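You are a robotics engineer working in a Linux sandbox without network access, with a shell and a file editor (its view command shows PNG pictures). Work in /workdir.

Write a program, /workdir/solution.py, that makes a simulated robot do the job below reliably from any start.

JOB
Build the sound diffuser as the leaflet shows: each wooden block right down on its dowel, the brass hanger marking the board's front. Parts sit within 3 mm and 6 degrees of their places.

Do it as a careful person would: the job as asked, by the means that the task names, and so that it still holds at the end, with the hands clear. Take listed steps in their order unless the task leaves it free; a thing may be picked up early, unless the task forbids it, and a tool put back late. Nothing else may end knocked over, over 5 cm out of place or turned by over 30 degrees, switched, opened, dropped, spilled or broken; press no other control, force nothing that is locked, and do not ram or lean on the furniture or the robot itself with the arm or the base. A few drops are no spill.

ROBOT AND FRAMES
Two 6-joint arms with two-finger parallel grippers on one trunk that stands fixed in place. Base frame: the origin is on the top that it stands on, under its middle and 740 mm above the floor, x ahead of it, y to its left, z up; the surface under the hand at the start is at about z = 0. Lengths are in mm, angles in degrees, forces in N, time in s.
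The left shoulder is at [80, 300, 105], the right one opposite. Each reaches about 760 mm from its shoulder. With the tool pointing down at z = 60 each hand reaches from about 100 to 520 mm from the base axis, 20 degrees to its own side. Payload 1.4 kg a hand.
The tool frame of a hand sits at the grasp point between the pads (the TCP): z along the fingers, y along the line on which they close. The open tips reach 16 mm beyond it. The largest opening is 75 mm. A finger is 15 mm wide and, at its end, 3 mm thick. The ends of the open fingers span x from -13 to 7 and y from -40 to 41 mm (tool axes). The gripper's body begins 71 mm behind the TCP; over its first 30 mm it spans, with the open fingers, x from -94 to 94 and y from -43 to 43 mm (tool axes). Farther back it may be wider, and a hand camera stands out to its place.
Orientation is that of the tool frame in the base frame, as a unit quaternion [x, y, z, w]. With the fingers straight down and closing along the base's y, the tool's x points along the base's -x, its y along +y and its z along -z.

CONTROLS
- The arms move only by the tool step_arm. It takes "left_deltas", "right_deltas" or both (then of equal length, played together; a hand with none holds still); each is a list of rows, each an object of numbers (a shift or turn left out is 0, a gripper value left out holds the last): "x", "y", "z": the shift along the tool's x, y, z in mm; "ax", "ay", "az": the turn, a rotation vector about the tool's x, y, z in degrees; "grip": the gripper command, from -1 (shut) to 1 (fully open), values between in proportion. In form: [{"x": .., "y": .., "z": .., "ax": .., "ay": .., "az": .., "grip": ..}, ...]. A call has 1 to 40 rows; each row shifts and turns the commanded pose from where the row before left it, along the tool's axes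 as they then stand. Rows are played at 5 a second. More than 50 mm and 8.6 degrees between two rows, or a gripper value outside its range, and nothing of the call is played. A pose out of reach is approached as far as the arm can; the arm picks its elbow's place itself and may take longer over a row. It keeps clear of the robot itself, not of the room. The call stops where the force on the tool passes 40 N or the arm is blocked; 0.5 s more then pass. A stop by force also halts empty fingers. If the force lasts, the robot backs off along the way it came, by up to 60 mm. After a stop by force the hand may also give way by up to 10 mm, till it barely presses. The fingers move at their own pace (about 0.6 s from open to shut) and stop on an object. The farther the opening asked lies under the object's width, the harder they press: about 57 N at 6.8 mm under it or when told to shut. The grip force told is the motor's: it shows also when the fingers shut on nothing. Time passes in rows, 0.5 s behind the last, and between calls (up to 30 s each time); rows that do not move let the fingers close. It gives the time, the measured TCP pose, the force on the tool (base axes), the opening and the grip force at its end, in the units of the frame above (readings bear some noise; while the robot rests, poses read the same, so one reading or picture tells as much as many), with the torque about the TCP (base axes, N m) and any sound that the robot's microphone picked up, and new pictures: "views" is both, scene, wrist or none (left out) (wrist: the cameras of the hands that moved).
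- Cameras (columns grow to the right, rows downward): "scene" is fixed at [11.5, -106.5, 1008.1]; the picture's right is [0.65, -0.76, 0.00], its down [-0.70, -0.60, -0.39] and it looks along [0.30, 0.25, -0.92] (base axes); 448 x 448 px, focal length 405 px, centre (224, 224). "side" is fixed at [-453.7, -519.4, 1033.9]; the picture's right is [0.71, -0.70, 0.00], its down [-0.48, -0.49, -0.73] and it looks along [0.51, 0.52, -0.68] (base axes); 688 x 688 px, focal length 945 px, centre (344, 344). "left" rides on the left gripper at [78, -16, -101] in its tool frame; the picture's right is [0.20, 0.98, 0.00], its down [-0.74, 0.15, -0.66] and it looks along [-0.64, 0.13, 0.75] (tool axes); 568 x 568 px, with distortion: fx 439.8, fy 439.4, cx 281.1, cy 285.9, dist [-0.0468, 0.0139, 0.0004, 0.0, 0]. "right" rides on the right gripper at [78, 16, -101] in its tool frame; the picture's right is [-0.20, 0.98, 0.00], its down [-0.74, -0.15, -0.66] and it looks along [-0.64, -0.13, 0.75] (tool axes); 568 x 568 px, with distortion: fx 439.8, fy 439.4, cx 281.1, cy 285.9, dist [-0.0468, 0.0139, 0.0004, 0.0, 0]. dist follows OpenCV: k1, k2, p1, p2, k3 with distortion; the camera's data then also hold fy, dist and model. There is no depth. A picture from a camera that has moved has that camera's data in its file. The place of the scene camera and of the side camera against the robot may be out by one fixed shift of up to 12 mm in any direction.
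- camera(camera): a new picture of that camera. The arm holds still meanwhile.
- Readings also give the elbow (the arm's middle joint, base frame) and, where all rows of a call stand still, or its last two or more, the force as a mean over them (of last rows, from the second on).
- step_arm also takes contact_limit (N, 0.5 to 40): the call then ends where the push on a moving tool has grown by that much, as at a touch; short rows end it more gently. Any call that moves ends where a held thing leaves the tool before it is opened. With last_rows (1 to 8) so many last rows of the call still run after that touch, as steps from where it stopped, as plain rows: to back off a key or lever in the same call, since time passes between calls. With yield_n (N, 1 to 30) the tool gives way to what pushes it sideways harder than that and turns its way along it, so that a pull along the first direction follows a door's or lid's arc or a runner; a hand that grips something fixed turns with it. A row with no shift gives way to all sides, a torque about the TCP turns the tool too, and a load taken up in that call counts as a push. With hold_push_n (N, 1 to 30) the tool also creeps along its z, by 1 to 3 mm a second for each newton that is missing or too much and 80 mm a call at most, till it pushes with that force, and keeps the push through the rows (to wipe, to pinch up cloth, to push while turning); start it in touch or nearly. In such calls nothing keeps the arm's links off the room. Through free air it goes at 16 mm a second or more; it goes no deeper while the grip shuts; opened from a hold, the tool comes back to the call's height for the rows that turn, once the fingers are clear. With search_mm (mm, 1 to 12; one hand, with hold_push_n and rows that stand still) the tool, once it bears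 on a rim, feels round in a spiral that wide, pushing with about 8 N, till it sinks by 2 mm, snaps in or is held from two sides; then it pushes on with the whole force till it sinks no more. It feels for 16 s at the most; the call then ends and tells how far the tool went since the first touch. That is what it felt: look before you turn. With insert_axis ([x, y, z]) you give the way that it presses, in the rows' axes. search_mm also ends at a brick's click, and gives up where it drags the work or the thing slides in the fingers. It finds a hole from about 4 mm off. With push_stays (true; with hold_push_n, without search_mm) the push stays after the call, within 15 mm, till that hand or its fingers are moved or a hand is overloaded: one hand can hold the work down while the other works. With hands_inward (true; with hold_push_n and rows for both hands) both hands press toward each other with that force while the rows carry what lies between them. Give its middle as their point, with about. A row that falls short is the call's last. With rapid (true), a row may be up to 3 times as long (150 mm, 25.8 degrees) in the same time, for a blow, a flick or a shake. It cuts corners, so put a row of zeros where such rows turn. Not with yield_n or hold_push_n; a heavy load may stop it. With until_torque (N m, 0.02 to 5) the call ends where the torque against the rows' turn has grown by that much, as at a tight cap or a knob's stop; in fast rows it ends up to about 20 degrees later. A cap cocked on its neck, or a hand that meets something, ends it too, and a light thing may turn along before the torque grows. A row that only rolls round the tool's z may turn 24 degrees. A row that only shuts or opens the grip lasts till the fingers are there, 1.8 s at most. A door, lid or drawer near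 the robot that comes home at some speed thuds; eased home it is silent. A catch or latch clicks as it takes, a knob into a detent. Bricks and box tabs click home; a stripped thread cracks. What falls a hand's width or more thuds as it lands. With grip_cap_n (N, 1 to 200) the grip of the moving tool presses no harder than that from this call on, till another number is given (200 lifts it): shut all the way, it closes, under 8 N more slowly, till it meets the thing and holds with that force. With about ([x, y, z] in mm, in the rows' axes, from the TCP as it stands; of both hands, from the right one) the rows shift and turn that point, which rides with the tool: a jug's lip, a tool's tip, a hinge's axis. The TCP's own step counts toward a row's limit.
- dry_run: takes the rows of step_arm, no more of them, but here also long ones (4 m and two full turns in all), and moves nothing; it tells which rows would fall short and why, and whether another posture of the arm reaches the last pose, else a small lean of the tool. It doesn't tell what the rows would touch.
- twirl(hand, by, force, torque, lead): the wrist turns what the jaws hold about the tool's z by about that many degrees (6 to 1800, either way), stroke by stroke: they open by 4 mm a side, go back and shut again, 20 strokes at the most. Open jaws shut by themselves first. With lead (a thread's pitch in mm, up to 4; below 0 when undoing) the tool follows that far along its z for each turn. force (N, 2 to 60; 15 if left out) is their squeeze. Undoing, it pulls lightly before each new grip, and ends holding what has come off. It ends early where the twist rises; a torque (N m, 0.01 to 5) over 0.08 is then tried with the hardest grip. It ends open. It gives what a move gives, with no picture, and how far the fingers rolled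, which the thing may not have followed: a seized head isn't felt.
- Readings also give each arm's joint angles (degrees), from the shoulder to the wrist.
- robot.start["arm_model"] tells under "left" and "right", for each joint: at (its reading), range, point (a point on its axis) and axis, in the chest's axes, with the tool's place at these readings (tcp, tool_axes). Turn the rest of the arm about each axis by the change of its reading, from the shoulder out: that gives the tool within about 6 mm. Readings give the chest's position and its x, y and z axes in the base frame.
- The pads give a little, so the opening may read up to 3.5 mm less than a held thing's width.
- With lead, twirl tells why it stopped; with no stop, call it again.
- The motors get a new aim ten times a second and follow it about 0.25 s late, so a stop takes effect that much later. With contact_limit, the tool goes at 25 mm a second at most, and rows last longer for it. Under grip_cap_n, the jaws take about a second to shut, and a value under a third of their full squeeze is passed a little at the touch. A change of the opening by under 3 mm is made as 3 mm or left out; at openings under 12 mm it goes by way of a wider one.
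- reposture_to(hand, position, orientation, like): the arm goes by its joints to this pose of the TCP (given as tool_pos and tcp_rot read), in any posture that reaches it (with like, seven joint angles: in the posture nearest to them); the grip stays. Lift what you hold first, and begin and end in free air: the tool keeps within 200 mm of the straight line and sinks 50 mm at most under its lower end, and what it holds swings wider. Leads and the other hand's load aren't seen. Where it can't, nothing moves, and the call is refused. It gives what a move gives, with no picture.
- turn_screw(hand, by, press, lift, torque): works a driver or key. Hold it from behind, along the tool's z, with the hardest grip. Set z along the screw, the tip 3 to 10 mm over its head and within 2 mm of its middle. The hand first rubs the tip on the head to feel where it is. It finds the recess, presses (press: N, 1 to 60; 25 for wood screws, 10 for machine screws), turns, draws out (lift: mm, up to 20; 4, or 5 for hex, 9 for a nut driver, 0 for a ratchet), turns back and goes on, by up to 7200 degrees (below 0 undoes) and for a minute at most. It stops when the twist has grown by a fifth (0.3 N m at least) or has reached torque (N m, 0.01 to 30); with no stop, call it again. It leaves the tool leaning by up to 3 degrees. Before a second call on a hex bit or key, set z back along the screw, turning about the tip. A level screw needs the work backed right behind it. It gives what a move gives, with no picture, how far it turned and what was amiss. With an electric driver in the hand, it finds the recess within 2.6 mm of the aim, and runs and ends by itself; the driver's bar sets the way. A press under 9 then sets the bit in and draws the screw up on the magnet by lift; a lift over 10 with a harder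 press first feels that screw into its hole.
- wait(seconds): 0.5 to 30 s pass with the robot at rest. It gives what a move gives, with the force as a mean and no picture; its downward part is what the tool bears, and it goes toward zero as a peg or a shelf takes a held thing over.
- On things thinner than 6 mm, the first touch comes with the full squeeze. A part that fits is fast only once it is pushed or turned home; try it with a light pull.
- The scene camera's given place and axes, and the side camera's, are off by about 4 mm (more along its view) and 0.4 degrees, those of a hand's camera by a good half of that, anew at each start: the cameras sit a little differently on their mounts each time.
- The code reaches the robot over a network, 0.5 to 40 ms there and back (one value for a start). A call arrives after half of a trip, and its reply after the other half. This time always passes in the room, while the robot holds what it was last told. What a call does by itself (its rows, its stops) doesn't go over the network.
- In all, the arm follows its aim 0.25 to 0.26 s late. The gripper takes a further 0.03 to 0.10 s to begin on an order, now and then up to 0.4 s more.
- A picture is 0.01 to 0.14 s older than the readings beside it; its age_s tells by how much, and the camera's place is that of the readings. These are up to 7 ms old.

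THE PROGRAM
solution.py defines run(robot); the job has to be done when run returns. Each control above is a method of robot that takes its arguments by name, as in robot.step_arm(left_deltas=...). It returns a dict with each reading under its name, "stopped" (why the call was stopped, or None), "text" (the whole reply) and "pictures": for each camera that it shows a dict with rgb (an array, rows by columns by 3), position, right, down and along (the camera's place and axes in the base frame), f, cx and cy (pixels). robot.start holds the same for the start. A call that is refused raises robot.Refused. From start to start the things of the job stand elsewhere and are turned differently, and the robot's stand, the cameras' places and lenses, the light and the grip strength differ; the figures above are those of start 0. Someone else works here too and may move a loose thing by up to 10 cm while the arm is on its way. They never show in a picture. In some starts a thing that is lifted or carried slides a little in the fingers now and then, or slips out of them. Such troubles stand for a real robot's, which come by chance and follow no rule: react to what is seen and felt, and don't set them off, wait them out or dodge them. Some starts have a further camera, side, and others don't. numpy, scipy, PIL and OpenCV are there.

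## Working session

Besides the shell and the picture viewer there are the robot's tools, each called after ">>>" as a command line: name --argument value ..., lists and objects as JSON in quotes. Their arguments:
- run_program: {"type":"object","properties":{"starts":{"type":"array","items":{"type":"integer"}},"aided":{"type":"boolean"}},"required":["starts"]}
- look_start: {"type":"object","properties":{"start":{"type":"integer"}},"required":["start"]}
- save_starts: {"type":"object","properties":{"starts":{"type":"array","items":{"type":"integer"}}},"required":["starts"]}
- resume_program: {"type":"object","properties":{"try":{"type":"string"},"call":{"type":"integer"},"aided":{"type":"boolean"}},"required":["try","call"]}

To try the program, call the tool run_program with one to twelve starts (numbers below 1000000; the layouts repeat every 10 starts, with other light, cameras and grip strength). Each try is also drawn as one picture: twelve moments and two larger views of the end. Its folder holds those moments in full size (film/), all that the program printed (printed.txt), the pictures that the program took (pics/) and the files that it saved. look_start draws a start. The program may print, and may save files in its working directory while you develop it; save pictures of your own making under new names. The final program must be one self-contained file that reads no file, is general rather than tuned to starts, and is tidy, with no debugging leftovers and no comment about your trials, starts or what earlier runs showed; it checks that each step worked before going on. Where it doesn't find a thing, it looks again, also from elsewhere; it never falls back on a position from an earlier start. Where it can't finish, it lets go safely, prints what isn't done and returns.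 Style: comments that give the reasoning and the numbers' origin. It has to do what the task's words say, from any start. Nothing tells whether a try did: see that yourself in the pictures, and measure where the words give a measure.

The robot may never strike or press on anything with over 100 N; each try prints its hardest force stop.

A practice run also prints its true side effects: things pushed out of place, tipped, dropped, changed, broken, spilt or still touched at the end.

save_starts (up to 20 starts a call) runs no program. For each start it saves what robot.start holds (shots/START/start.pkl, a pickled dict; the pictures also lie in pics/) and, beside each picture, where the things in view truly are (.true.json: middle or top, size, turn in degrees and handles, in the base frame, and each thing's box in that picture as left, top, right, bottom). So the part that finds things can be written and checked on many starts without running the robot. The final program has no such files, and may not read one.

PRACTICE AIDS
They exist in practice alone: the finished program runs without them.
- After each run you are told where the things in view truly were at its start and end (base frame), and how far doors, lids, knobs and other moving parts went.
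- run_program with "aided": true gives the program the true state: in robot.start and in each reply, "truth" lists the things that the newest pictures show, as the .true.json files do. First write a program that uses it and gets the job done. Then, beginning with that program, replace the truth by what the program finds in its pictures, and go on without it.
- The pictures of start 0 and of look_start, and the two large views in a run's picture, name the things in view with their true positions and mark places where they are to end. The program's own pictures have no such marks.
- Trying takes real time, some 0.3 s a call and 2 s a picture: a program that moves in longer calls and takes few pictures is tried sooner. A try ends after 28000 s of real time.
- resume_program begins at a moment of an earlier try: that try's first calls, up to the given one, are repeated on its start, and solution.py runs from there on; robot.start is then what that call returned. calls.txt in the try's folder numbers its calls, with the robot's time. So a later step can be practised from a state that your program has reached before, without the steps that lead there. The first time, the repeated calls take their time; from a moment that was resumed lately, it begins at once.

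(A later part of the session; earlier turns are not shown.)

View /workdir/tmp/a.png

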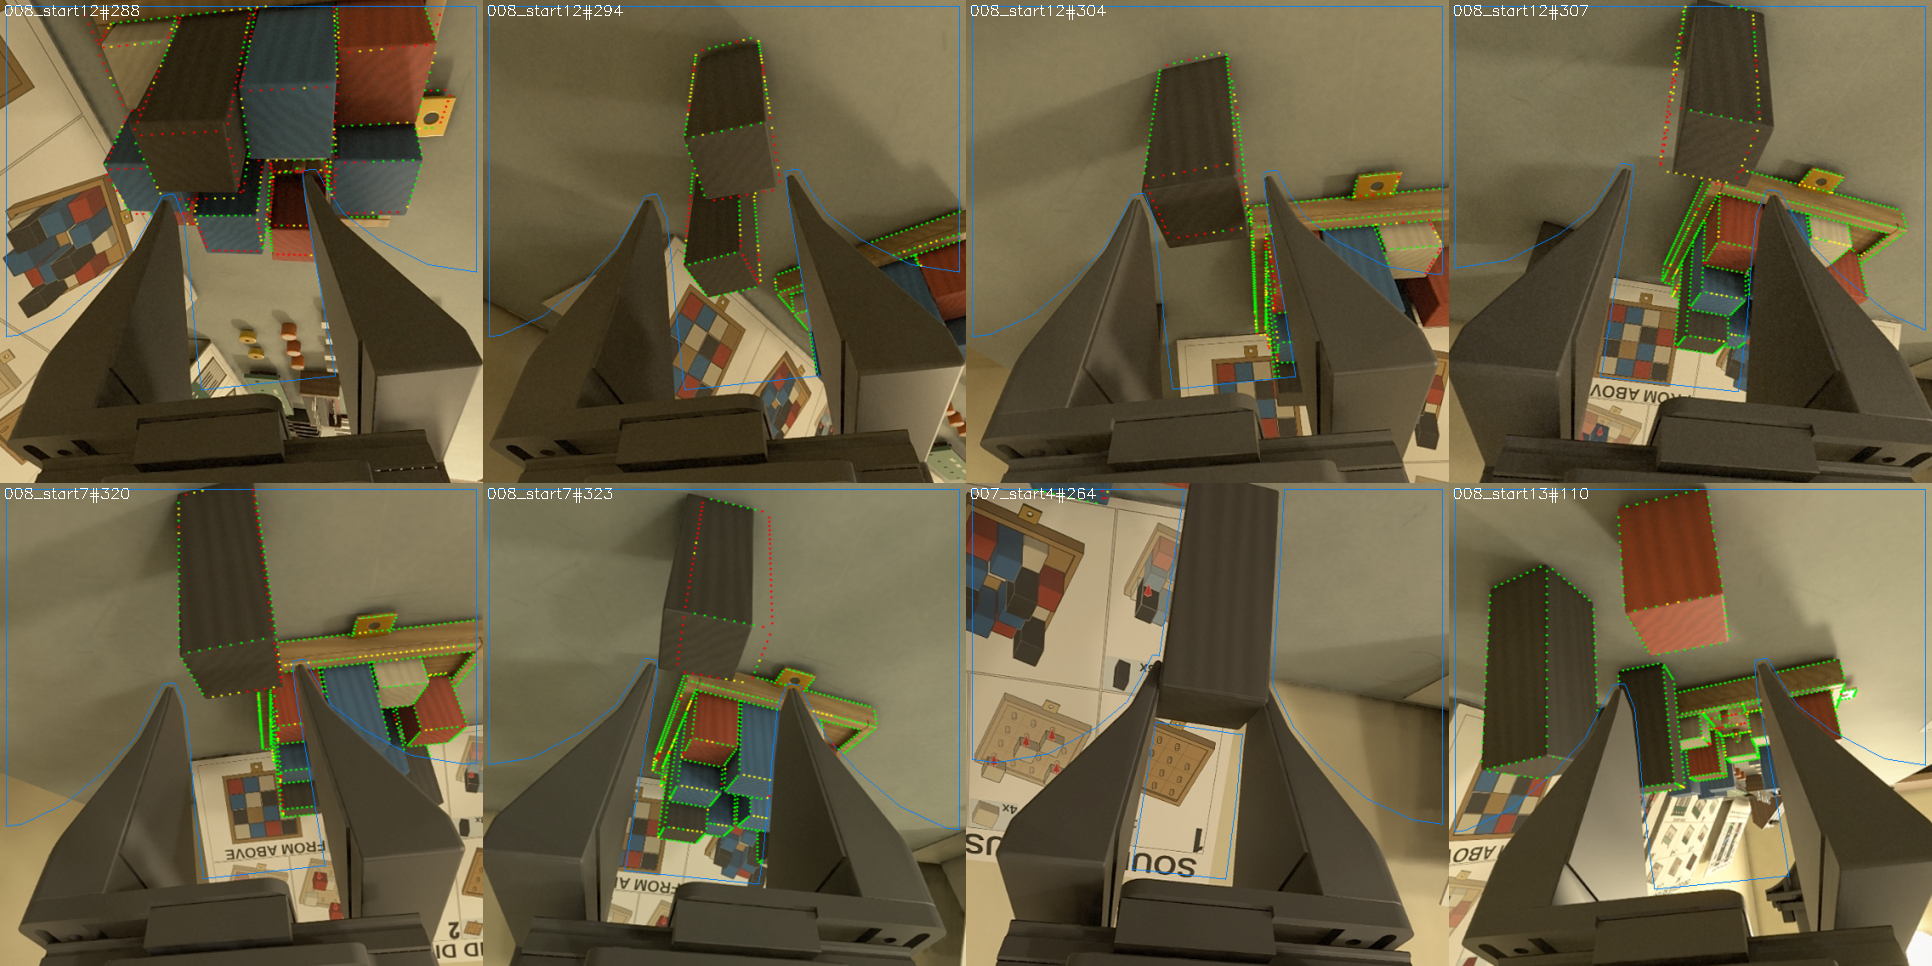

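```bash
cd /workdir/runs; grep -E "#(31[2-9]|32[0-5]) " 008_start7/printed.txt | cut -c1-130; grep -E "#(29[5-9]|30[0-4]) " 008_start12/printed.txt | cut -c1-130;  grep -E "#(28[3-9]) " 008_start12/printed.txt | cut -c1-130; cd ../tmp; python3 - <<'E'
import pickle
L=pickle.load(open('/workdir/runs/008_start7/log.pkl','rb'))
for n in (314,320,323):
    print(n,[(t['centre'],t['yaw']) for t in L[n][2]['truth'] if 'black' in t['name']])
print([k for k in L[319][2]])
E
```

```text
  #312 t376.5 r n1 [465.3 -63.8  73.1] F [-2.3 -0.6 -0.8] w 50.2 0.1   
  #313 t378.0 r n1 [465.3 -63.6  73.4] F [2.9 0.6 1.6] w 34.2 54.0   
  #314 t383.1 r n22 [195.5   7.7  91. ] F [0.9 1.6 0.6] w 34.2 53.9   
  #315 look board 0.79 jump [ 0.7 -1.4 -0.3 -0.1  0.  -0.1] cpu 0.4 load 71 0.76 [ 5.5  0.3 27.5 -0.6 24.6  0.6]
  #316 t384.3 r n1 [191.5   7.   79.5] F [-0.8 -2.  -0.3] w 34.2 53.9   
  #317 t385.2 r n2 [191.8   9.1  73.8] F [ 0.9 -0.6  3. ] w 34.2 53.9   
  #318 t386.2 r n1 [192.4   9.6  71.6] F [-0.9 -5.1 -1.2] w 46.2 0.0   
  #319 t387.5 r n4 [192.1   9.  112.5] F [-0.3  1.3 -0.7] w 46.2 0.1   
  #320 look black 0.75 jump [-1.1  6.8 -1.7  0.3  0.2  0.9] cpu 1.7
  #321 t393.9 r n17 [ 278.  -399.6  157.3] F [-2.1  1.9 -3. ] w 46.2 0.1   
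  #322 t397.8 l n16 [196.1  19.4 128.3] F [ 0.5 -2.2  1.4] w 50.2 0.1   
  #323 look black 0.73 jump [ 0.2  8.5  0.3  0.7 -0.3  1. ] cpu 0.8
  #324 t399.4 l n1 [200.6  12.6 124.8] F [ 0.6 -2.8  1.4] w 50.2 0.0   
  #325 look black 0.79 jump [ 0.7 -1.8 -0.1 -0.1 -0.  -0.5] cpu 0.4
  #295 t385.1 r n2 [ 378.  -161.5  115. ] F [1.4 0.1 1.3] w 49.9 0.1   
  #296 t387.3 r n3 [ 379.7 -161.4   76.5] F [1.8 0.8 1.6] w 49.9 0.1 {'contact_limit': 18.0}  
  #297 t388.2 r n1 [ 379.5 -160.9   76. ] F [-0.5 -0.6  0. ] w 34.4 58.1   
  #298 t392.7 r n19 [198.7  10.4  95.1] F [ 0.8 -0.3 -0.9] w 34.4 58.0   
  #299 look board 0.67 jump [ 0.5  0.5 -0.5 -0.1  0.   0.1] cpu 0.6 load 84 0.46 [ 0.4 -0.6 25.6 -0.5  9.3 -0. ]
  #300 t394.3 r n2 [200.3  13.2  82.4] F [-1.8 -4.3  1.8] w 34.4 57.7   
  #301 t395.3 r n2 [198.9  12.8  82. ] F [ 0.1  1.9 11.5] w 34.4 58.0   
  #302 t396.2 r n1 [200.1  14.9  73. ] F [1.  1.7 2.9] w 46.2 0.0   
  #303 t397.6 r n4 [199.1  15.3 109.1] F [-0.4 -0.3 -1.7] w 46.2 0.0   
  #304 look black 0.49 jump [ 0.1 -6.  -0.7 -0.6 -0.2 -0.9] cpu 1.6
  #283 t356.0 r n18 [350.7  49.8 153.5] F [-2.5 -4.8 -2.4] w 49.9 0.1   
  #284 look board 0.41 jump [ 12.1 -14.3  -9.7   0.   -0.6   5. ] cpu 3.2
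  #285 t361.6 r n9 [323.1 107.2 147.1] F [-0.8 -0.9 -0.3] w 49.9 0.0   
  #286 look board 0.67 jump [-0.7  4.   1.6 -2.7 -0.9 -0.3] cpu 0.5
  #287 t365.9 r n16 [376.2  51.1 137.7] F [3.1 4.  2.3] w 49.9 0.1   
  #288 look board 0.37 jump [0. 0. 0. 0. 0. 0.] cpu 2.3
  #289 t369.6 l n1 [277.1 404.3 154.1] F [ 0.3 -0.2  0.5] w 50.2 0.0   
314 [([450.0, 131.0, 63.0], -96.0), ([403.0, 26.0, 63.0], -96.0), ([203.0, 5.0, 61.0], -179.0)]
320 [([450.0, 131.0, 63.0], -96.0), ([403.0, 26.0, 63.0], -96.0), ([201.0, 7.0, 45.0], -179.0)]
323 [([450.0, 131.0, 63.0], -96.0), ([403.0, 26.0, 63.0], -96.0), ([201.0, 7.0, 45.0], -179.0)]
['stopped', 'text', 'time', 'left_tool_pos', 'left_tcp_rot', 'left_contact_force', 'left_moment', 'left_gripper_width', 'left_finger_force', 'left_joint angles', 'left_elbow', 'right_tool_pos', 'right_tcp_rot', 'right_contact_force', 'right_moment', 'right_gripper_width', 'right_finger_force', 'right_joint angles', 'right_elbow', "right joints allow a turn about the tool's z of", 'chest position', 'chest axes', 'truth']
```

```bash
cd /workdir; wc -l src/*.py tmp/dev.py; cat mk.sh; cat src/a_geom.py src/b_shapes.py
```

```text
  133 src/a_geom.py
  185 src/b_shapes.py
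  238 src/c_view.py
  136 src/d_find.py
   59 src/e_chain.py
  194 src/f_arm.py
  178 src/g_bench.py
  298 src/h_job.py
   44 tmp/dev.py
 1465 total
#!/bin/sh
cd /workdir; cat src/[a-z]_*.py > solution.py; for f in "$@"; do cat tmp/$f.py >> solution.py; done; python3 -c "import ast;ast.parse(open('solution.py').read())"
"""Builds the sound diffuser: every block on its dowel, as the leaflet shows.

The blocks stand 1.4 mm apart on the board, while the arms' readings are out by
millimetres and degrees.  So everything is measured by fitting the edges of known
shapes to pictures:

  1. The fixed camera finds the board, the blocks and the leaflet, whose plan is read.
  2. Each hand looks at the board; that calibrates the arm against it.
  3. The blocks go on in the leaflet's order.  Each is looked at, gripped by its top,
     measured in the fingers, lowered over its dowel, pressed home and checked.

Lengths are in mm.  The "world" is the base frame as the fixed camera sees it.
"""
import itertools
from collections import namedtuple

import cv2
import numpy as np
from scipy import linalg, ndimage
from scipy.spatial.transform import Rotation

# The kit, measured in close pictures.  The leaflet's steps go from the shortest block
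# to the tallest, so the top 21 mm of a block stand free for the fingers.
HEIGHT = {"white": 26.0, "red": 47.0, "blue": 68.0, "black": 89.0}
SIDE = 35.0                 # width of every block
EASED = 1.2                 # radius of a block's edges
PITCH = 36.4                # from dowel to dowel
BOARD_OUTER, BOARD_INNER = 81.9, 73.1       # half widths, outside and inside the rim
BOARD_FOOT, FLOOR, RIM, DOWEL_TOP = 3.5, 18.2, 23.5, 31.3       # heights over the table
DOWEL_RADIUS, DOWEL_TIP_RADIUS = 4.0, 3.0
HANGER_END, HANGER_HALF, HANGER_Z = 104.0, 13.1, 7.9
CELLS = list(itertools.product(range(4), repeat=2))     # (row from the back, column from the left)

# The leaflet, measured from two cameras.  It leans back; its "from above" panel is a
# scale drawing of the board, 76 mm up the sheet and 86 mm from the sheet's right edge.
LEAFLET_LEAN = 60.0
PANEL_HALF, PANEL_UP = 45.8, 75.8
SHEET = ((-76.0, -86.0, -40.0), (231.0, 337.0, 0.0))    # corners, from the panel's middle


class Trouble(Exception):
    """A step did not work; the caller looks again and tries anew."""


# --------------------------------------------------------------------------------------
# Poses
# --------------------------------------------------------------------------------------
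def turn(vector):
    """Rotation matrix of a rotation vector in radians."""
    return cv2.Rodrigues(np.array(vector, float))[0]


def turn_vector(matrix):
    return Rotation.from_matrix(matrix).as_rotvec()


def about_y(degrees):
    return turn([0, np.radians(degrees), 0])


def about_z(degrees):
    return turn([0, 0, np.radians(degrees)])


def pose(rotation=np.eye(3), position=(0, 0, 0)):
    frame = np.eye(4)
    frame[:3, :3], frame[:3, 3] = rotation, position
    return frame


def squared_up(matrix):
    """The rotation nearest to a matrix whose entries were rounded."""
    left, _, right = np.linalg.svd(matrix)
    return left @ right


def inverse(frame):
    return pose(frame[:3, :3].T, -frame[:3, :3].T @ frame[:3, 3])


def apply(frame, points):
    return np.asarray(points, float) @ frame[:3, :3].T + frame[:3, 3]


def shifted(frame, shift):
    return pose(frame[:3, :3], frame[:3, 3] + shift)


def raised(frame, height):
    return shifted(frame, (0, 0, height))


def nudged(frame, twist):
    """The frame shifted by twist[:3] and turned about its origin by twist[3:]."""
    return pose(turn(twist[3:]) @ frame[:3, :3], frame[:3, 3] + twist[:3])


def twist_between(goal, frame):
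    """The twist that nudges frame onto goal."""
    return np.r_[goal[:3, 3] - frame[:3, 3], turn_vector(goal[:3, :3] @ frame[:3, :3].T)]


def spread(shift, degrees, axes=np.eye(3)):
    """The doubt of a pose, as the root of its twist's covariance.

    shift and degrees are standard deviations: one value, or one for each of the axes.
    """
    return linalg.block_diag(axes * shift, axes * np.radians(degrees))


def blend(start, end, share):
    return nudged(start, share * twist_between(end, start))


def yaw_of(frame):
    return np.degrees(np.arctan2(frame[1, 0], frame[0, 0]))


def length(vectors):
    return np.linalg.norm(vectors, axis=-1)


def unit(vectors):
    return vectors / (length(vectors)[..., None] + 1e-12)


def grid(*axes):
    """All combinations of the given coordinates, one point a row."""
    return np.stack(np.meshgrid(*axes, indexing="ij"), -1).reshape(-1, len(axes)).astype(float)


FIXED = spread(1e-3, 1e-3)      # the doubt of something that a fit may not move


# --------------------------------------------------------------------------------------
# Shapes.  A body has a pose, boxes (low and high corner) that hide and obstruct, and
# edges: rows of point, direction and kind (a step in colour, or a drawn line).
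# --------------------------------------------------------------------------------------
STEP, LINE = 0, 1
SAMPLE_GAP = 4.0            # between the points on an edge


def segment(start, end, kind=STEP):
    """Points along an edge, leaving out 2 mm at each end, where other edges disturb."""
    start, end = np.asarray(start, float), np.asarray(end, float)
    span, direction = length(end - start) - 4, unit(end - start)
    count = max(1, round(span / SAMPLE_GAP))
    along = 2 + (np.arange(count) + 0.5) * span / count
    return np.c_[start + along[:, None] * direction, np.tile(direction, (count, 1)),
                 np.full(count, kind)]


def box_edges(low, high, eye, radius=0.0):
    """The edges of a box that face the eye, where they appear if eased by radius."""
    corners, edges = np.array([low, high], float), []
    for k, (a, b) in itertools.product(range(3), itertools.product((0, 1), repeat=2)):
        i, j = (k + 1) % 3, (k + 2) % 3
        start, outward = corners[0].copy(), np.zeros(3)
        start[i], start[j] = corners[a, i], corners[b, j]
        outward[i], outward[j] = 2 * a - 1, 2 * b - 1
        end = start.copy()
        end[k] = corners[1, k]
        faces_seen = np.sum(outward * (eye - start) > 0)
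        if faces_seen == 0:
            continue
        crest = unit(outward)
        if faces_seen == 1:     # an outline lies where the sight line grazes the rounding
            crest = unit(np.cross(end - start, eye - start))
            crest *= np.sign(crest @ outward)
        inset = radius * (crest - outward)
        edges.append(segment(start + inset, end + inset))
    return edges


def cell_middle(cell, z=0.0):
    return np.array([(1.5 - cell[0]) * PITCH, (1.5 - cell[1]) * PITCH, z])


class Body:
    base = None             # the body that this one rides on, if any
    doubt = FIXED           # how far a fit may move it

    def __init__(self, frame, boxes=()):
        self.pose, self.boxes = frame, [np.array(box, float) for box in boxes]

    def hides(self, eye, points, inset):
        """Which points lie behind this body, shrunk by inset, as seen from the eye."""
        local = inverse(self.pose)
        eye = apply(local, eye)
        rays = apply(local, points) - eye + 1e-9
        hidden = np.zeros(len(points), bool)
        for low, high in self.boxes:
            first, second = (low + inset - eye) / rays, (high - inset - eye) / rays
            enter, leave = np.minimum(first, second).max(1), np.maximum(first, second).min(1)
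            hidden |= (enter < leave) & (leave > 0) & (enter < 1 - 1.5 / length(rays))
        return hidden

    def distance(self, points):
        """From each point to the body; below zero inside it."""
        local, nearest = apply(inverse(self.pose), points), np.inf
        for low, high in self.boxes:
            beyond = np.maximum(low - local, local - high)
            gap = length(np.maximum(beyond, 0)) + np.minimum(beyond.max(-1), 0)
            nearest = np.minimum(nearest, gap)
        return nearest


class Block(Body):
    """Its frame is at its middle, with z along it and the hole at the low end."""

    def __init__(self, colour, frame):
        self.colour, self.height = colour, HEIGHT[colour]
        self.half = np.array([SIDE, SIDE, self.height]) / 2
        self.cell = None    # where it sits on the board
        super().__init__(frame, [(-self.half, self.half)])

    def edges(self, eye):
        return np.vstack(box_edges(-self.half, self.half, eye, EASED))

    def corners(self):
        return apply(self.pose, grid(*zip(-self.half, self.half)))

    def skin(self):
        """Points on its sides, in its own frame, for collision checks."""
        points = grid(*[np.linspace(-half, half, 2 + int(half / 6)) for half in self.half])
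        return points[abs(points[:, :2]).max(1) == SIDE / 2]


class Board(Body):
    """Its frame is on the table under its middle, with x away from the hanger."""

    def __init__(self, frame):
        self.plan = {}      # cell: colour; cells without a dowel are left out
        out, inner = BOARD_OUTER, BOARD_INNER
        super().__init__(frame, [
            ((-out, -out, BOARD_FOOT), (out, out, FLOOR)),
            ((-out, -out, FLOOR), (-inner, out, RIM)), ((inner, -out, FLOOR), (out, out, RIM)),
            ((-out, -out, FLOOR), (out, -inner, RIM)), ((-out, inner, FLOOR), (out, out, RIM))])

    def seat(self, cell):
        """The pose of the block that sits right down in this cell."""
        return self.pose @ pose(position=cell_middle(cell, FLOOR + HEIGHT[self.plan[cell]] / 2))

    def edges(self, eye):
        out, inner = BOARD_OUTER, BOARD_INNER
        edges = box_edges((-out, -out, BOARD_FOOT), (out, out, RIM), eye)
        for at, z, kind in ((-inner, RIM, STEP), (inner, RIM, STEP), (-PITCH, FLOOR, LINE),
                            (0, FLOOR, LINE), (PITCH, FLOOR, LINE)):
            edges += [segment((at, -inner, z), (at, inner, z), kind),
                      segment((-inner, at, z), (inner, at, z), kind)]
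        hanger = [(-out, -HANGER_HALF, HANGER_Z), (-HANGER_END, -HANGER_HALF, HANGER_Z),
                  (-HANGER_END, HANGER_HALF, HANGER_Z), (-out, HANGER_HALF, HANGER_Z)]
        edges += [segment(*pair) for pair in zip(hanger, hanger[1:])]
        for cell in self.plan:
            foot, top = cell_middle(cell, FLOOR), cell_middle(cell, DOWEL_TOP)
            away = unit((foot - eye) * (1, 1, 0))
            across = np.array([-away[1], away[0], 0])
            for flank in (-DOWEL_RADIUS * across, DOWEL_RADIUS * across):
                edges.append(segment(foot + flank, top + flank - (0, 0, 1.5)))
            edges.append(np.r_[top + DOWEL_TIP_RADIUS * away, across, STEP][None])
        return np.vstack(edges)


class Leaflet(Body):
    """Its frame is at the middle of the plan, with x up the sheet and z out of it."""
    SCALE = PANEL_HALF / BOARD_OUTER

    def __init__(self, frame):
        super().__init__(frame, [SHEET])

    def edges(self, eye):
        edges = []
        for at, half in [(at * PITCH * self.SCALE, BOARD_INNER * self.SCALE) for at in (-1, 0, 1)] \
                + [(-PANEL_HALF, PANEL_HALF), (PANEL_HALF, PANEL_HALF)]:
            edges += [segment((at, -half, 0), (at, half, 0)), segment((-half, at, 0), (half, at, 0))]
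        return np.vstack(edges)


class Fingers(Body):
    """The fingers' outline in the tool frame, fitted to both hand cameras' pictures."""
    # (x, distance out from the pad, z)
    PAD_EDGE = ((4.0, 0, 15.5), (-5.0, 0, 15.2), (-17.3, 0, 1.2), (-35.0, 0, -25.1))
    BACK_EDGE = ((6.9, 2.0, 15.1), (7.9, 6.4, -14.0), (9.3, 15.5, -39.9))
    # Sections from the tip to the carriage: z, least x, most x, thickness.
    SECTIONS = ((15.5, -5, 6.5, 3), (1, -17.5, 7.5, 4.5), (-14, -28, 8, 7), (-28, -40, 9, 13),
                (-40, -52, 10, 21), (-48, -66, 11, 36), (-55, -94, 12, 46))

    def __init__(self, opening):
        self.opening = opening
        super().__init__(np.eye(4))

    def both(self, points):
        points = np.array(points, float) + (0, self.opening / 2, 0)
        return points * (1, -1, 1), points

    def edges(self, eye):
        return np.vstack([segment(*pair) for chain in (self.PAD_EDGE, self.BACK_EDGE)
                          for points in self.both(chain) for pair in zip(points, points[1:])])

    def hulls(self):
        """Convex pieces that cover what the hand's own camera sees of the hand."""
        rings = [grid((low, high), (0, thick), (z,)) for z, low, high, thick in self.SECTIONS]
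        pieces = [piece for pair in zip(rings, rings[1:-1])
                  for piece in self.both(np.vstack(pair))]
        rail = grid((-70, 14), (-90, 90), (-67, -75))
        return pieces + [rail, *self.both(grid((-30, 14), (0, 46), (-48, -70)))]

    def skin(self):
        """Points on the sides and the underside of the hand, for collision checks."""
        sections, rings = np.array(self.SECTIONS, float), []
        for z in np.linspace(15.5, -55, 17):
            low, high, thick = (np.interp(-z, -sections[:, 0], sections[:, k]) for k in (1, 2, 3))
            rings.append(grid(np.linspace(low, high, 2 + int((high - low) / 9)), (0, thick), (z,)))
        rail = grid(np.linspace(-94, 14, 10), np.linspace(-65, 65, 11), (-58,))
        top = grid((-94, -40, 14), (-65, 0, 65), (-100,))
        camera = grid(np.linspace(30, 98, 5), np.linspace(-36, 36, 5), (-82,))
        return np.vstack([*self.both(np.vstack(rings)), rail, top, camera])
```

```bash
cd /workdir; cat src/c_view.py
```

```text
# --------------------------------------------------------------------------------------
# Pictures, and fitting shapes to them
# --------------------------------------------------------------------------------------
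# Means and spreads of (log R/G, log B/G, log G), less those of the table.  Measured so,
# colours hardly depend on the light or the camera.
COLOURS = {
    "table": ((0.0, 0.0, 0.0), (0.025, 0.035, 0.28)),
    "shade": ((0.02, -0.07, -0.52), (0.025, 0.04, 0.2)),
    "wood": ((0.27, -0.39, -0.05), (0.05, 0.1, 0.35)),
    "brass": ((0.32, -0.95, -0.1), (0.05, 0.2, 0.3)),
    "white": ((0.06, -0.08, 0.45), (0.028, 0.05, 0.28)),
    "red": ((0.8, -0.21, -0.5), (0.15, 0.12, 0.4)),
    "blue": ((-0.35, 0.42, -0.4), (0.13, 0.14, 0.45)),
    "black": ((0.075, -0.04, -0.85), (0.028, 0.05, 0.25)),
}
WORK_AREA = ((70, -300), (570, 420))        # corners of the table within the arms' reach
LEAFLET_AREA = ((420, -350), (700, 350))    # behind the parts


def stress_hue(change):
    """Doubles the part of a colour change that a shadow's edge would not show."""
    return 2 * change - change.mean(-1, keepdims=True)


def grain_of(tangents):
    """What a view's grain reads on clear edges that run this way."""
    dx, dy = unit(tangents).astype(np.float32).T
    return np.c_[dy * dy - dx * dx, -2 * dx * dy]


class Samples:
    """Points on model edges that a view should show, and how well it does."""

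    def __init__(self, points, kinds, owners, pixels, tangents):
        self.points, self.kinds, self.owners = points, kinds, owners
        self.pixels, self.tangents = pixels, tangents
        self.normals = unit(tangents)[:, ::-1] * (-1, 1)
        self.agree = np.zeros(len(points))      # 0 to 1 for each point, set by a fit
        self.covariance = None

    def support(self, index):
        """How many points of a body are in sight, and the share that the picture bears out."""
        agree = self.agree[self.owners == index]
        return len(agree), agree.sum() / max(1, len(agree))


class View:
    """A picture without its lens distortion, and the pose of its camera."""

    def __init__(self, picture):
        self.focal = np.array([picture["f"], picture.get("fy", picture["f"])], float)
        self.centre = np.array([picture["cx"], picture["cy"]], float)
        axes = np.array([picture["right"], picture["down"], picture["along"]], float)
        self.pose = pose(squared_up(axes.T), picture["position"])
        rgb = np.ascontiguousarray(picture["rgb"])
        if picture.get("dist") is not None:
            matrix = np.vstack([np.c_[np.diag(self.focal), self.centre], (0, 0, 1)])
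            maps = cv2.initUndistortRectifyMap(matrix, np.array(picture["dist"], float), None,
                                               matrix, rgb.shape[1::-1], cv2.CV_32FC1)
            rgb = cv2.remap(rgb, *maps, cv2.INTER_CUBIC, borderMode=cv2.BORDER_REPLICATE)
        self.rgb = rgb.astype(np.float32)
        self.clear = np.pad(np.ones(np.subtract(rgb.shape[:2], 10), np.uint8), 5)

        # The grain holds each pixel's edge direction as a doubled angle.  Its length
        # saturates at a change of 3 % a pixel, so faint edges count like strong ones.
        logs = stress_hue(np.log(cv2.GaussianBlur(self.rgb, (0, 0), 0.9) + 15))
        dx, dy = (cv2.Sobel(logs, cv2.CV_32F, *order) / 8 for order in ((1, 0), (0, 1)))
        xx, yy, xy = (dx * dx).mean(2), (dy * dy).mean(2), (dx * dy).mean(2)
        self.grain = np.dstack([xx - yy, 2 * xy]) / (xx + yy + 0.03 ** 2)[..., None]

    def reduced(self, factor):
        """The same view with fewer pixels, for searches in coarse steps."""
        rgb = cv2.resize(self.rgb, None, fx=1 / factor, fy=1 / factor, interpolation=cv2.INTER_AREA)
        (f, fy), (cx, cy) = self.focal / factor, (self.centre + 0.5) / factor - 0.5
        right, down, along, position = self.pose[:3].T
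        view = View(dict(rgb=rgb, f=f, fy=fy, cx=cx, cy=cy, position=position,
                         right=right, down=down, along=along))
        view.clear *= cv2.resize(self.clear, rgb.shape[1::-1], interpolation=cv2.INTER_NEAREST)
        return view

    @property
    def eye(self):
        return self.pose[:3, 3]

    def project(self, points, camera=None):
        local = apply(inverse(self.pose if camera is None else camera), points)
        return local[..., :2] / np.maximum(local[..., 2:], 1) * self.focal + self.centre

    def ray(self, pixel):
        return self.pose[:3, :3] @ np.append((pixel - self.centre) / self.focal, 1)

    def cover(self, image, points, value, camera=None):
        """Paints the outline of a convex set of points into an image."""
        corners = self.project(points, camera).clip(-5000, 5000).round().astype(np.int32)
        cv2.fillConvexPoly(image, cv2.convexHull(corners), value)

    def mask_hand(self, mount, opening):
        for hull in Fingers(opening).hulls():
            self.cover(self.clear, hull, 0, mount)
        self.clear = cv2.erode(self.clear, np.ones((5, 5), np.uint8))

    @staticmethod
    def pick(image, pixels):
        """The image at the nearest pixels; its border stands for all beyond it."""
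        columns = np.rint(pixels[..., 0]).clip(0, image.shape[1] - 1).astype(int)
        return image[np.rint(pixels[..., 1]).clip(0, image.shape[0] - 1).astype(int), columns]

    def tones(self):
        logs = np.log(cv2.GaussianBlur(self.rgb, (0, 0), 0.8) + 5)
        return np.dstack([logs[..., 0] - logs[..., 1], logs[..., 2] - logs[..., 1], logs[..., 1]])

    def colour_shares(self):
        """For each name in COLOURS, an image of how likely each pixel is of that kind."""
        tones = self.tones()
        pixels = self.project(grid(np.arange(100, 480, 5), np.arange(-230, 300, 5), (0,)))
        seen = self.pick(tones, pixels)[self.pick(self.clear, pixels) > 0]
        # The table is the commonest surface that is less red than the wooden things.
        near = seen[abs(seen[:, 0] - np.percentile(seen[:, 0], 25)) < 0.06] if len(seen) else 0
        tones = tones - np.median(np.atleast_2d(near), axis=0)
        odds = {name: (1 + (((tones - mean) / width) ** 2).sum(2) / 6) ** -4.5 / np.prod(width)
                for name, (mean, width) in COLOURS.items()}
        total = sum(odds.values()) + 1.0        # the 1 stands for any other colour
        return {name: (odd / total * self.clear).astype(np.float32) for name, odd in odds.items()}

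    def samples(self, bodies, screens=()):
        """The edge points of the bodies that neither they nor the screens hide."""
        rows = [body.edges(apply(inverse(body.pose), self.eye)) for body in bodies]
        points = np.vstack([apply(body.pose, row[:, :3]) for body, row in zip(bodies, rows)])
        along = np.vstack([row[:, 3:6] @ body.pose[:3, :3].T for body, row in zip(bodies, rows)])
        owners = np.concatenate([np.full(len(row), k) for k, row in enumerate(rows)])
        seen = np.flatnonzero(self.pick(self.clear, self.project(points)))
        for k, body in enumerate([*bodies, *screens]):
            # A block's shadow of sight is taken a little wide, so that its own outline
            # is not mistaken for an edge behind it.
            inset = np.where(owners[seen] == k, 1.0, -0.3 if isinstance(body, Block) else 0.3)
            seen = seen[~body.hides(self.eye, points[seen], inset[:, None])]
        points, half = points[seen], along[seen] * SAMPLE_GAP / 2
        return Samples(points, np.vstack(rows)[seen, 6], owners[seen], self.project(points),
                       self.project(points + half) - self.project(points - half))

    def nearest_edges(self, samples, reach):
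        """Along each sample's normal: the offset of the likeliest edge, and its clearness."""
        offsets = np.arange(-reach - 3, reach + 3.1, 0.5)
        across = offsets[None, :, None, None] * samples.normals[:, None, None]
        along = np.linspace(-0.6, 0.6, 5)[None, None, :, None] * samples.tangents[:, None, None]
        pixels = (samples.pixels[:, None, None] + across + along).astype(np.float32)
        strips = cv2.remap(self.rgb, pixels.reshape(len(pixels), -1, 2), None, cv2.INTER_LINEAR,
                           borderMode=cv2.BORDER_REPLICATE)
        profile = strips.reshape(*pixels.shape[:3], 3).mean(2)

        def filtered(width, order):
            return ndimage.gaussian_filter1d(profile, width, 1, order, mode="nearest")

        level = filtered(8, 0) + 15
        step = np.sqrt((stress_hue(2 * filtered(1.6, 1) / level) ** 2).mean(2))
        line = (8 * filtered(2.0, 2) / level).mean(2).clip(0)
        strength = np.where(samples.kinds[:, None] == LINE, line, step)
        before, here, after = strength[:, 5:-7], strength[:, 6:-6], strength[:, 7:-5]
        offsets, peak = offsets[6:-6], (here > before) & (here >= after)
        merit = peak * here / (here + 0.06) * np.exp(-0.5 * (offsets / (0.6 * reach)) ** 2)
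        best = np.arange(len(merit)), merit.argmax(1)
        before, here, after = before[best], here[best], after[best]
        vertex = 0.5 * (before - after) / np.minimum(before - 2 * here + after, -1e-9)
        clearness = peak[best] * here ** 2 / (here ** 2 + 0.03 ** 2)
        return offsets[best[1]] + 0.5 * vertex.clip(-0.5, 0.5), clearness

    def best_shift(self, samples, reach):
        """The shift in pixels that lays most samples on edges of their direction."""
        grain = cv2.GaussianBlur(self.grain * self.clear[..., None], (0, 0), 1.5)
        grain = np.pad(grain, ((reach, reach), (reach, reach), (0, 0)))
        size = 2 * reach + 1
        score = np.zeros((size, size), np.float32)
        for (x, y), wanted in zip(np.rint(samples.pixels).astype(int), grain_of(samples.tangents)):
            score += grain[y:y + size, x:x + size] @ wanted
        row, column = np.unravel_index(score.argmax(), score.shape)
        return score.max(), np.array([column - reach, row - reach], float)

    def edge_scores(self, body, frames, screens):
        """For each of many poses near a body's own, how well its edges lie on the picture's."""
        samples = self.samples([body], screens)
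        local = apply(inverse(body.pose), samples.points)
        points = local @ frames[:, :3, :3].transpose(0, 2, 1) + frames[:, None, :3, 3]
        grain = cv2.GaussianBlur(self.grain * self.clear[..., None], (0, 0), 1.5)
        return (self.pick(grain, self.project(points)) * grain_of(samples.tangents)).sum((1, 2))


def move_body(body, frame, others):
    """Gives a body a new pose and takes along what rides on it."""
    for rider in others:
        if rider.base is body:
            rider.pose = frame @ inverse(body.pose) @ rider.pose
    body.pose = frame


def fit(view, camera_doubt, bodies, reaches, screens=(), priors=None):
    """Moves the camera and the bodies, each within its doubt, onto the picture's edges.

    Edges are sought within reaches[0] pixels, then reaches[1], and so on.  The doubts are
    about the priors (camera first), or else about the poses as they are.  Neighbouring
    points err together, so each counts as if it were good to 1.5 pixels only.
    """
    movers = [view, *bodies]
    priors = [Body(frame) for frame in priors or [mover.pose for mover in movers]]
    for prior, body in zip(priors[1:], bodies):
        prior.base = body.base
    root = linalg.block_diag(camera_doubt, *[body.doubt for body in bodies])
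    for reach in reaches:
        samples = view.samples(bodies, screens)
        if len(samples.points) < 6:
            samples.covariance = root @ root.T
            return samples
        offset, clearness = view.nearest_edges(samples, reach)

        local, normals = apply(inverse(view.pose), samples.points), samples.normals * view.focal
        slope = np.c_[normals, -(normals * local[:, :2]).sum(1) / local[:, 2]] / local[:, 2:]
        slope = slope @ view.pose[:3, :3].T     # pixels along the normal per mm in the world
        columns = []
        for mover in movers:
            sign = [-1 if mover is view else mover in (body, body.base) for body in bodies]
            lever = np.cross(samples.points - mover.pose[:3, 3], slope)
            columns.append(np.c_[slope, lever] * np.array(sign)[samples.owners, None])
        jacobian = np.hstack(columns) @ root
        to_prior = np.linalg.solve(root, np.concatenate(
            [twist_between(prior.pose, mover.pose) for prior, mover in zip(priors, movers)]))

        change = np.zeros(len(root))
        for power in (1, 1, 1, 1.5, 1.5, 1.5):      # ever less weight on wrong edges
            misfit = (offset - jacobian @ change) / max(0.6, reach / 4)
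            weight = clearness / (1 + misfit ** 2) ** power / 1.5 ** 2
            normal = jacobian.T @ (jacobian * weight[:, None]) + np.eye(len(root))
            change = np.linalg.solve(normal, jacobian.T @ (weight * offset) + to_prior)
        for mover, twist in zip(movers, (root @ change).reshape(-1, 6)):
            move_body(mover, nudged(mover.pose, twist), [*bodies, *priors])
    samples.agree = clearness * np.exp(-0.5 * ((offset - jacobian @ change) / 0.8) ** 2)
    samples.covariance = root @ np.linalg.solve(normal, root.T)
    return samples
```

```bash
cd /workdir; cat src/d_find.py
```

```text
# --------------------------------------------------------------------------------------
# Finding things anywhere on the table
# --------------------------------------------------------------------------------------
STANDING = spread((4, 4, 0.3), (0.2, 0.2, 6))       # doubt of a thing just found on the table


def probes(*groups):
    """Rows of point and weight from (points, total weight) pairs."""
    return np.vstack([np.c_[points, np.full(len(points), total / len(points))]
                      for points, total in groups])


def square_ring(half, z):
    points = grid(*[np.linspace(-half, half, 7)] * 2, (z,))
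    return points[abs(points[:, :2]).max(1) == half]


def lattice(area, spacing, z):
    (x0, y0), (x1, y1) = area
    return grid(np.arange(x0, x1, spacing), np.arange(y0, y1, spacing), (z,))


def sweep(view, body, share, probe, places, rotations):
    """Tries a body at all these places, in each of these rotations.

    share is an image of how well each pixel suits the body; it is summed over the probe's
    points.  Yields (score, pose), best first and 15 mm apart at least.  The score joins
    the colour's share and that of the edges.
    """
    per_mm = view.focal[0] / view.eye[2]
    near = cv2.blur(share, [round(2 * abs(probe[:, :2]).max() * per_mm)] * 2)
    places = places[view.pick(near, view.project(places)) > 0.1]
    grain = cv2.GaussianBlur(view.grain, (0, 0), max(0.6, per_mm))
    tried = [np.zeros((0, 5))]
    for index, rotation in enumerate(rotations):
        pixels = view.project(places[:, None] + probe[:, :3] @ rotation.T)
        colour = view.pick(share, pixels) @ probe[:, 3]
        # Places within one 60 mm tile show the camera the same edges.
        tiles = np.where(colour > 0.3, (places[:, :2] + 600) // 60 @ (1000, 1), 0)
        for tile in np.unique(tiles[tiles > 0]):
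            group = places[tiles == tile]
            edges = body.edges((view.eye - group.mean(0)) @ rotation)[::2]
            points = group[:, None] + edges[:, :3] @ rotation.T
            pixels = view.project(points)
            dx, dy = unit(view.project(points[0] + edges[:, 3:6] @ rotation.T) - pixels[0]).T
            wanted = np.c_[dy * dy - dx * dx, -2 * dx * dy]
            edge = (view.pick(grain, pixels) * wanted).sum(2).mean(1)
            score = np.sqrt(colour[tiles == tile]) * edge
            tried.append(np.c_[score, group, np.full(len(group), index)])
    tried = np.vstack(tried)
    while len(tried):
        score, *place, index = tried[tried[:, 0].argmax()]
        yield score, pose(rotations[int(index)], place)
        tried = tried[length(tried[:, 1:4] - place) > 15]


def find_board(view, shares):
    """The board's pose, or None.  It is a wooden rim with a brass tab outside one side."""
    board = Board(np.eye(4))
    rim = probes((square_ring((BOARD_INNER + BOARD_OUTER) / 2, RIM), 1),
                 (square_ring(BOARD_OUTER + 10, FLOOR), -1))
    tab = grid((-90, -95, -100), (-9, -6, 6, 9), (HANGER_Z,))
    found = sweep(view, board, shares["wood"], rim, lattice(WORK_AREA, 4, 0),
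                  [about_z(yaw) for yaw in range(-45, 45, 3)])
    for _, frame in itertools.islice(found, 3):
        sides = [frame @ pose(about_z(90 * k)) for k in range(4)]
        brass = [view.pick(shares["brass"], view.project(apply(side, tab))).mean() for side in sides]
        board.pose, board.doubt = sides[np.argmax(brass)], STANDING
        count, share = fit(view, FIXED, [board], (3, 2, 2)).support(0)
        view.info = count, share, np.sort(brass)
        if count > 200 and share > 0.35 and max(brass) > 0.2 + sorted(brass)[2]:
            return board.pose
    return None


# The printed colours as (log R/G, log B/G, log G), less those of the paper round them.
PRINT = {"white": (0.05, -0.07, -0.35), "red": (0.75, -0.16, -1.36), "blue": (-0.33, 0.38, -1.03),
         "black": (0.06, -0.08, -1.5), None: (0.22, -0.39, -0.85)}


def read_leaflet(view, shares):
    """The leaflet and its plan {cell: colour}, or None if not every cell reads clearly."""
    tones = view.tones()
    leaflet = Leaflet(np.eye(4))
    middles = np.array([cell_middle(cell) for cell in CELLS]) * leaflet.SCALE
    patches = middles[:, None] + grid((-5, 0, 5), (-5, 0, 5), (0,))
    margin = grid((-30, 0, 30), (-PANEL_HALF - 8, PANEL_HALF + 8), (0,))
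    rim = probes((square_ring(PANEL_HALF - 2.5, 0), 1.3), (square_ring(PANEL_HALF + 7, 0), -1),
                 (middles, -0.5))
    found = sweep(view, leaflet, shares["wood"], rim,
                  lattice(LEAFLET_AREA, 2, PANEL_UP * np.sin(np.radians(LEAFLET_LEAN))),
                  [about_z(yaw) @ about_y(-LEAFLET_LEAN) for yaw in range(-24, 25, 3)])
    for _, frame in itertools.islice(found, 6):
        leaflet.pose, leaflet.doubt = frame, spread(4, (1, 2, 4))
        count, share = fit(view, FIXED, [leaflet], (3, 2, 2)).support(0)
        pixels = view.project(apply(leaflet.pose, patches))
        paper = np.median(view.pick(tones, view.project(apply(leaflet.pose, margin))), axis=0)
        cells = np.median(view.pick(tones, pixels), axis=1) - paper
        misfit = length((cells[:, None] - list(PRINT.values())) / (0.1, 0.12, 0.3))
        view.cells = cells
        if share > 0.75 and view.pick(view.clear, pixels).all() and misfit.min(1).max() < 2.5:
            colours = [list(PRINT)[k] for k in misfit.argmin(1)]
            leaflet.doubt = FIXED
            return leaflet, {cell: colour for cell, colour in zip(CELLS, colours) if colour}
    return None


def find_blocks(view, shares, colour, count, known):
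    """Up to count standing blocks of a colour, clear of the known bodies."""
    model = Block(colour, np.eye(4))
    inside = grid(*[(-0.7 * half, 0, 0.7 * half) for half in model.half])
    share, blocks = shares[colour].copy(), []

    def free(places):
        low = places * (1, 1, 0) + (0, 0, 12)
        return np.min([body.distance(low) for body in known + blocks], axis=0) > 13

    places = lattice(WORK_AREA, 3, model.height / 2)
    found = sweep(view, model, share, probes((inside, 1)), places[free(places)],
                  [about_z(yaw) for yaw in range(0, 90, 9)])
    for score, frame in itertools.islice(found, 40):
        if len(blocks) == count or score < 0.1:
            break
        if not free(frame[None, :3, 3])[0]:
            continue
        block = Block(colour, frame)
        block.doubt = STANDING
        block.info = score, fit(view, FIXED, [block], (3, 2, 2), known + blocks).support(0)
        unexplained = view.pick(share, view.project(apply(block.pose, inside))).mean()
        block.info += (unexplained,)
        if unexplained > 0.2:
            blocks.append(block)
            view.cover(share, block.corners(), 0)
    return blocks
```

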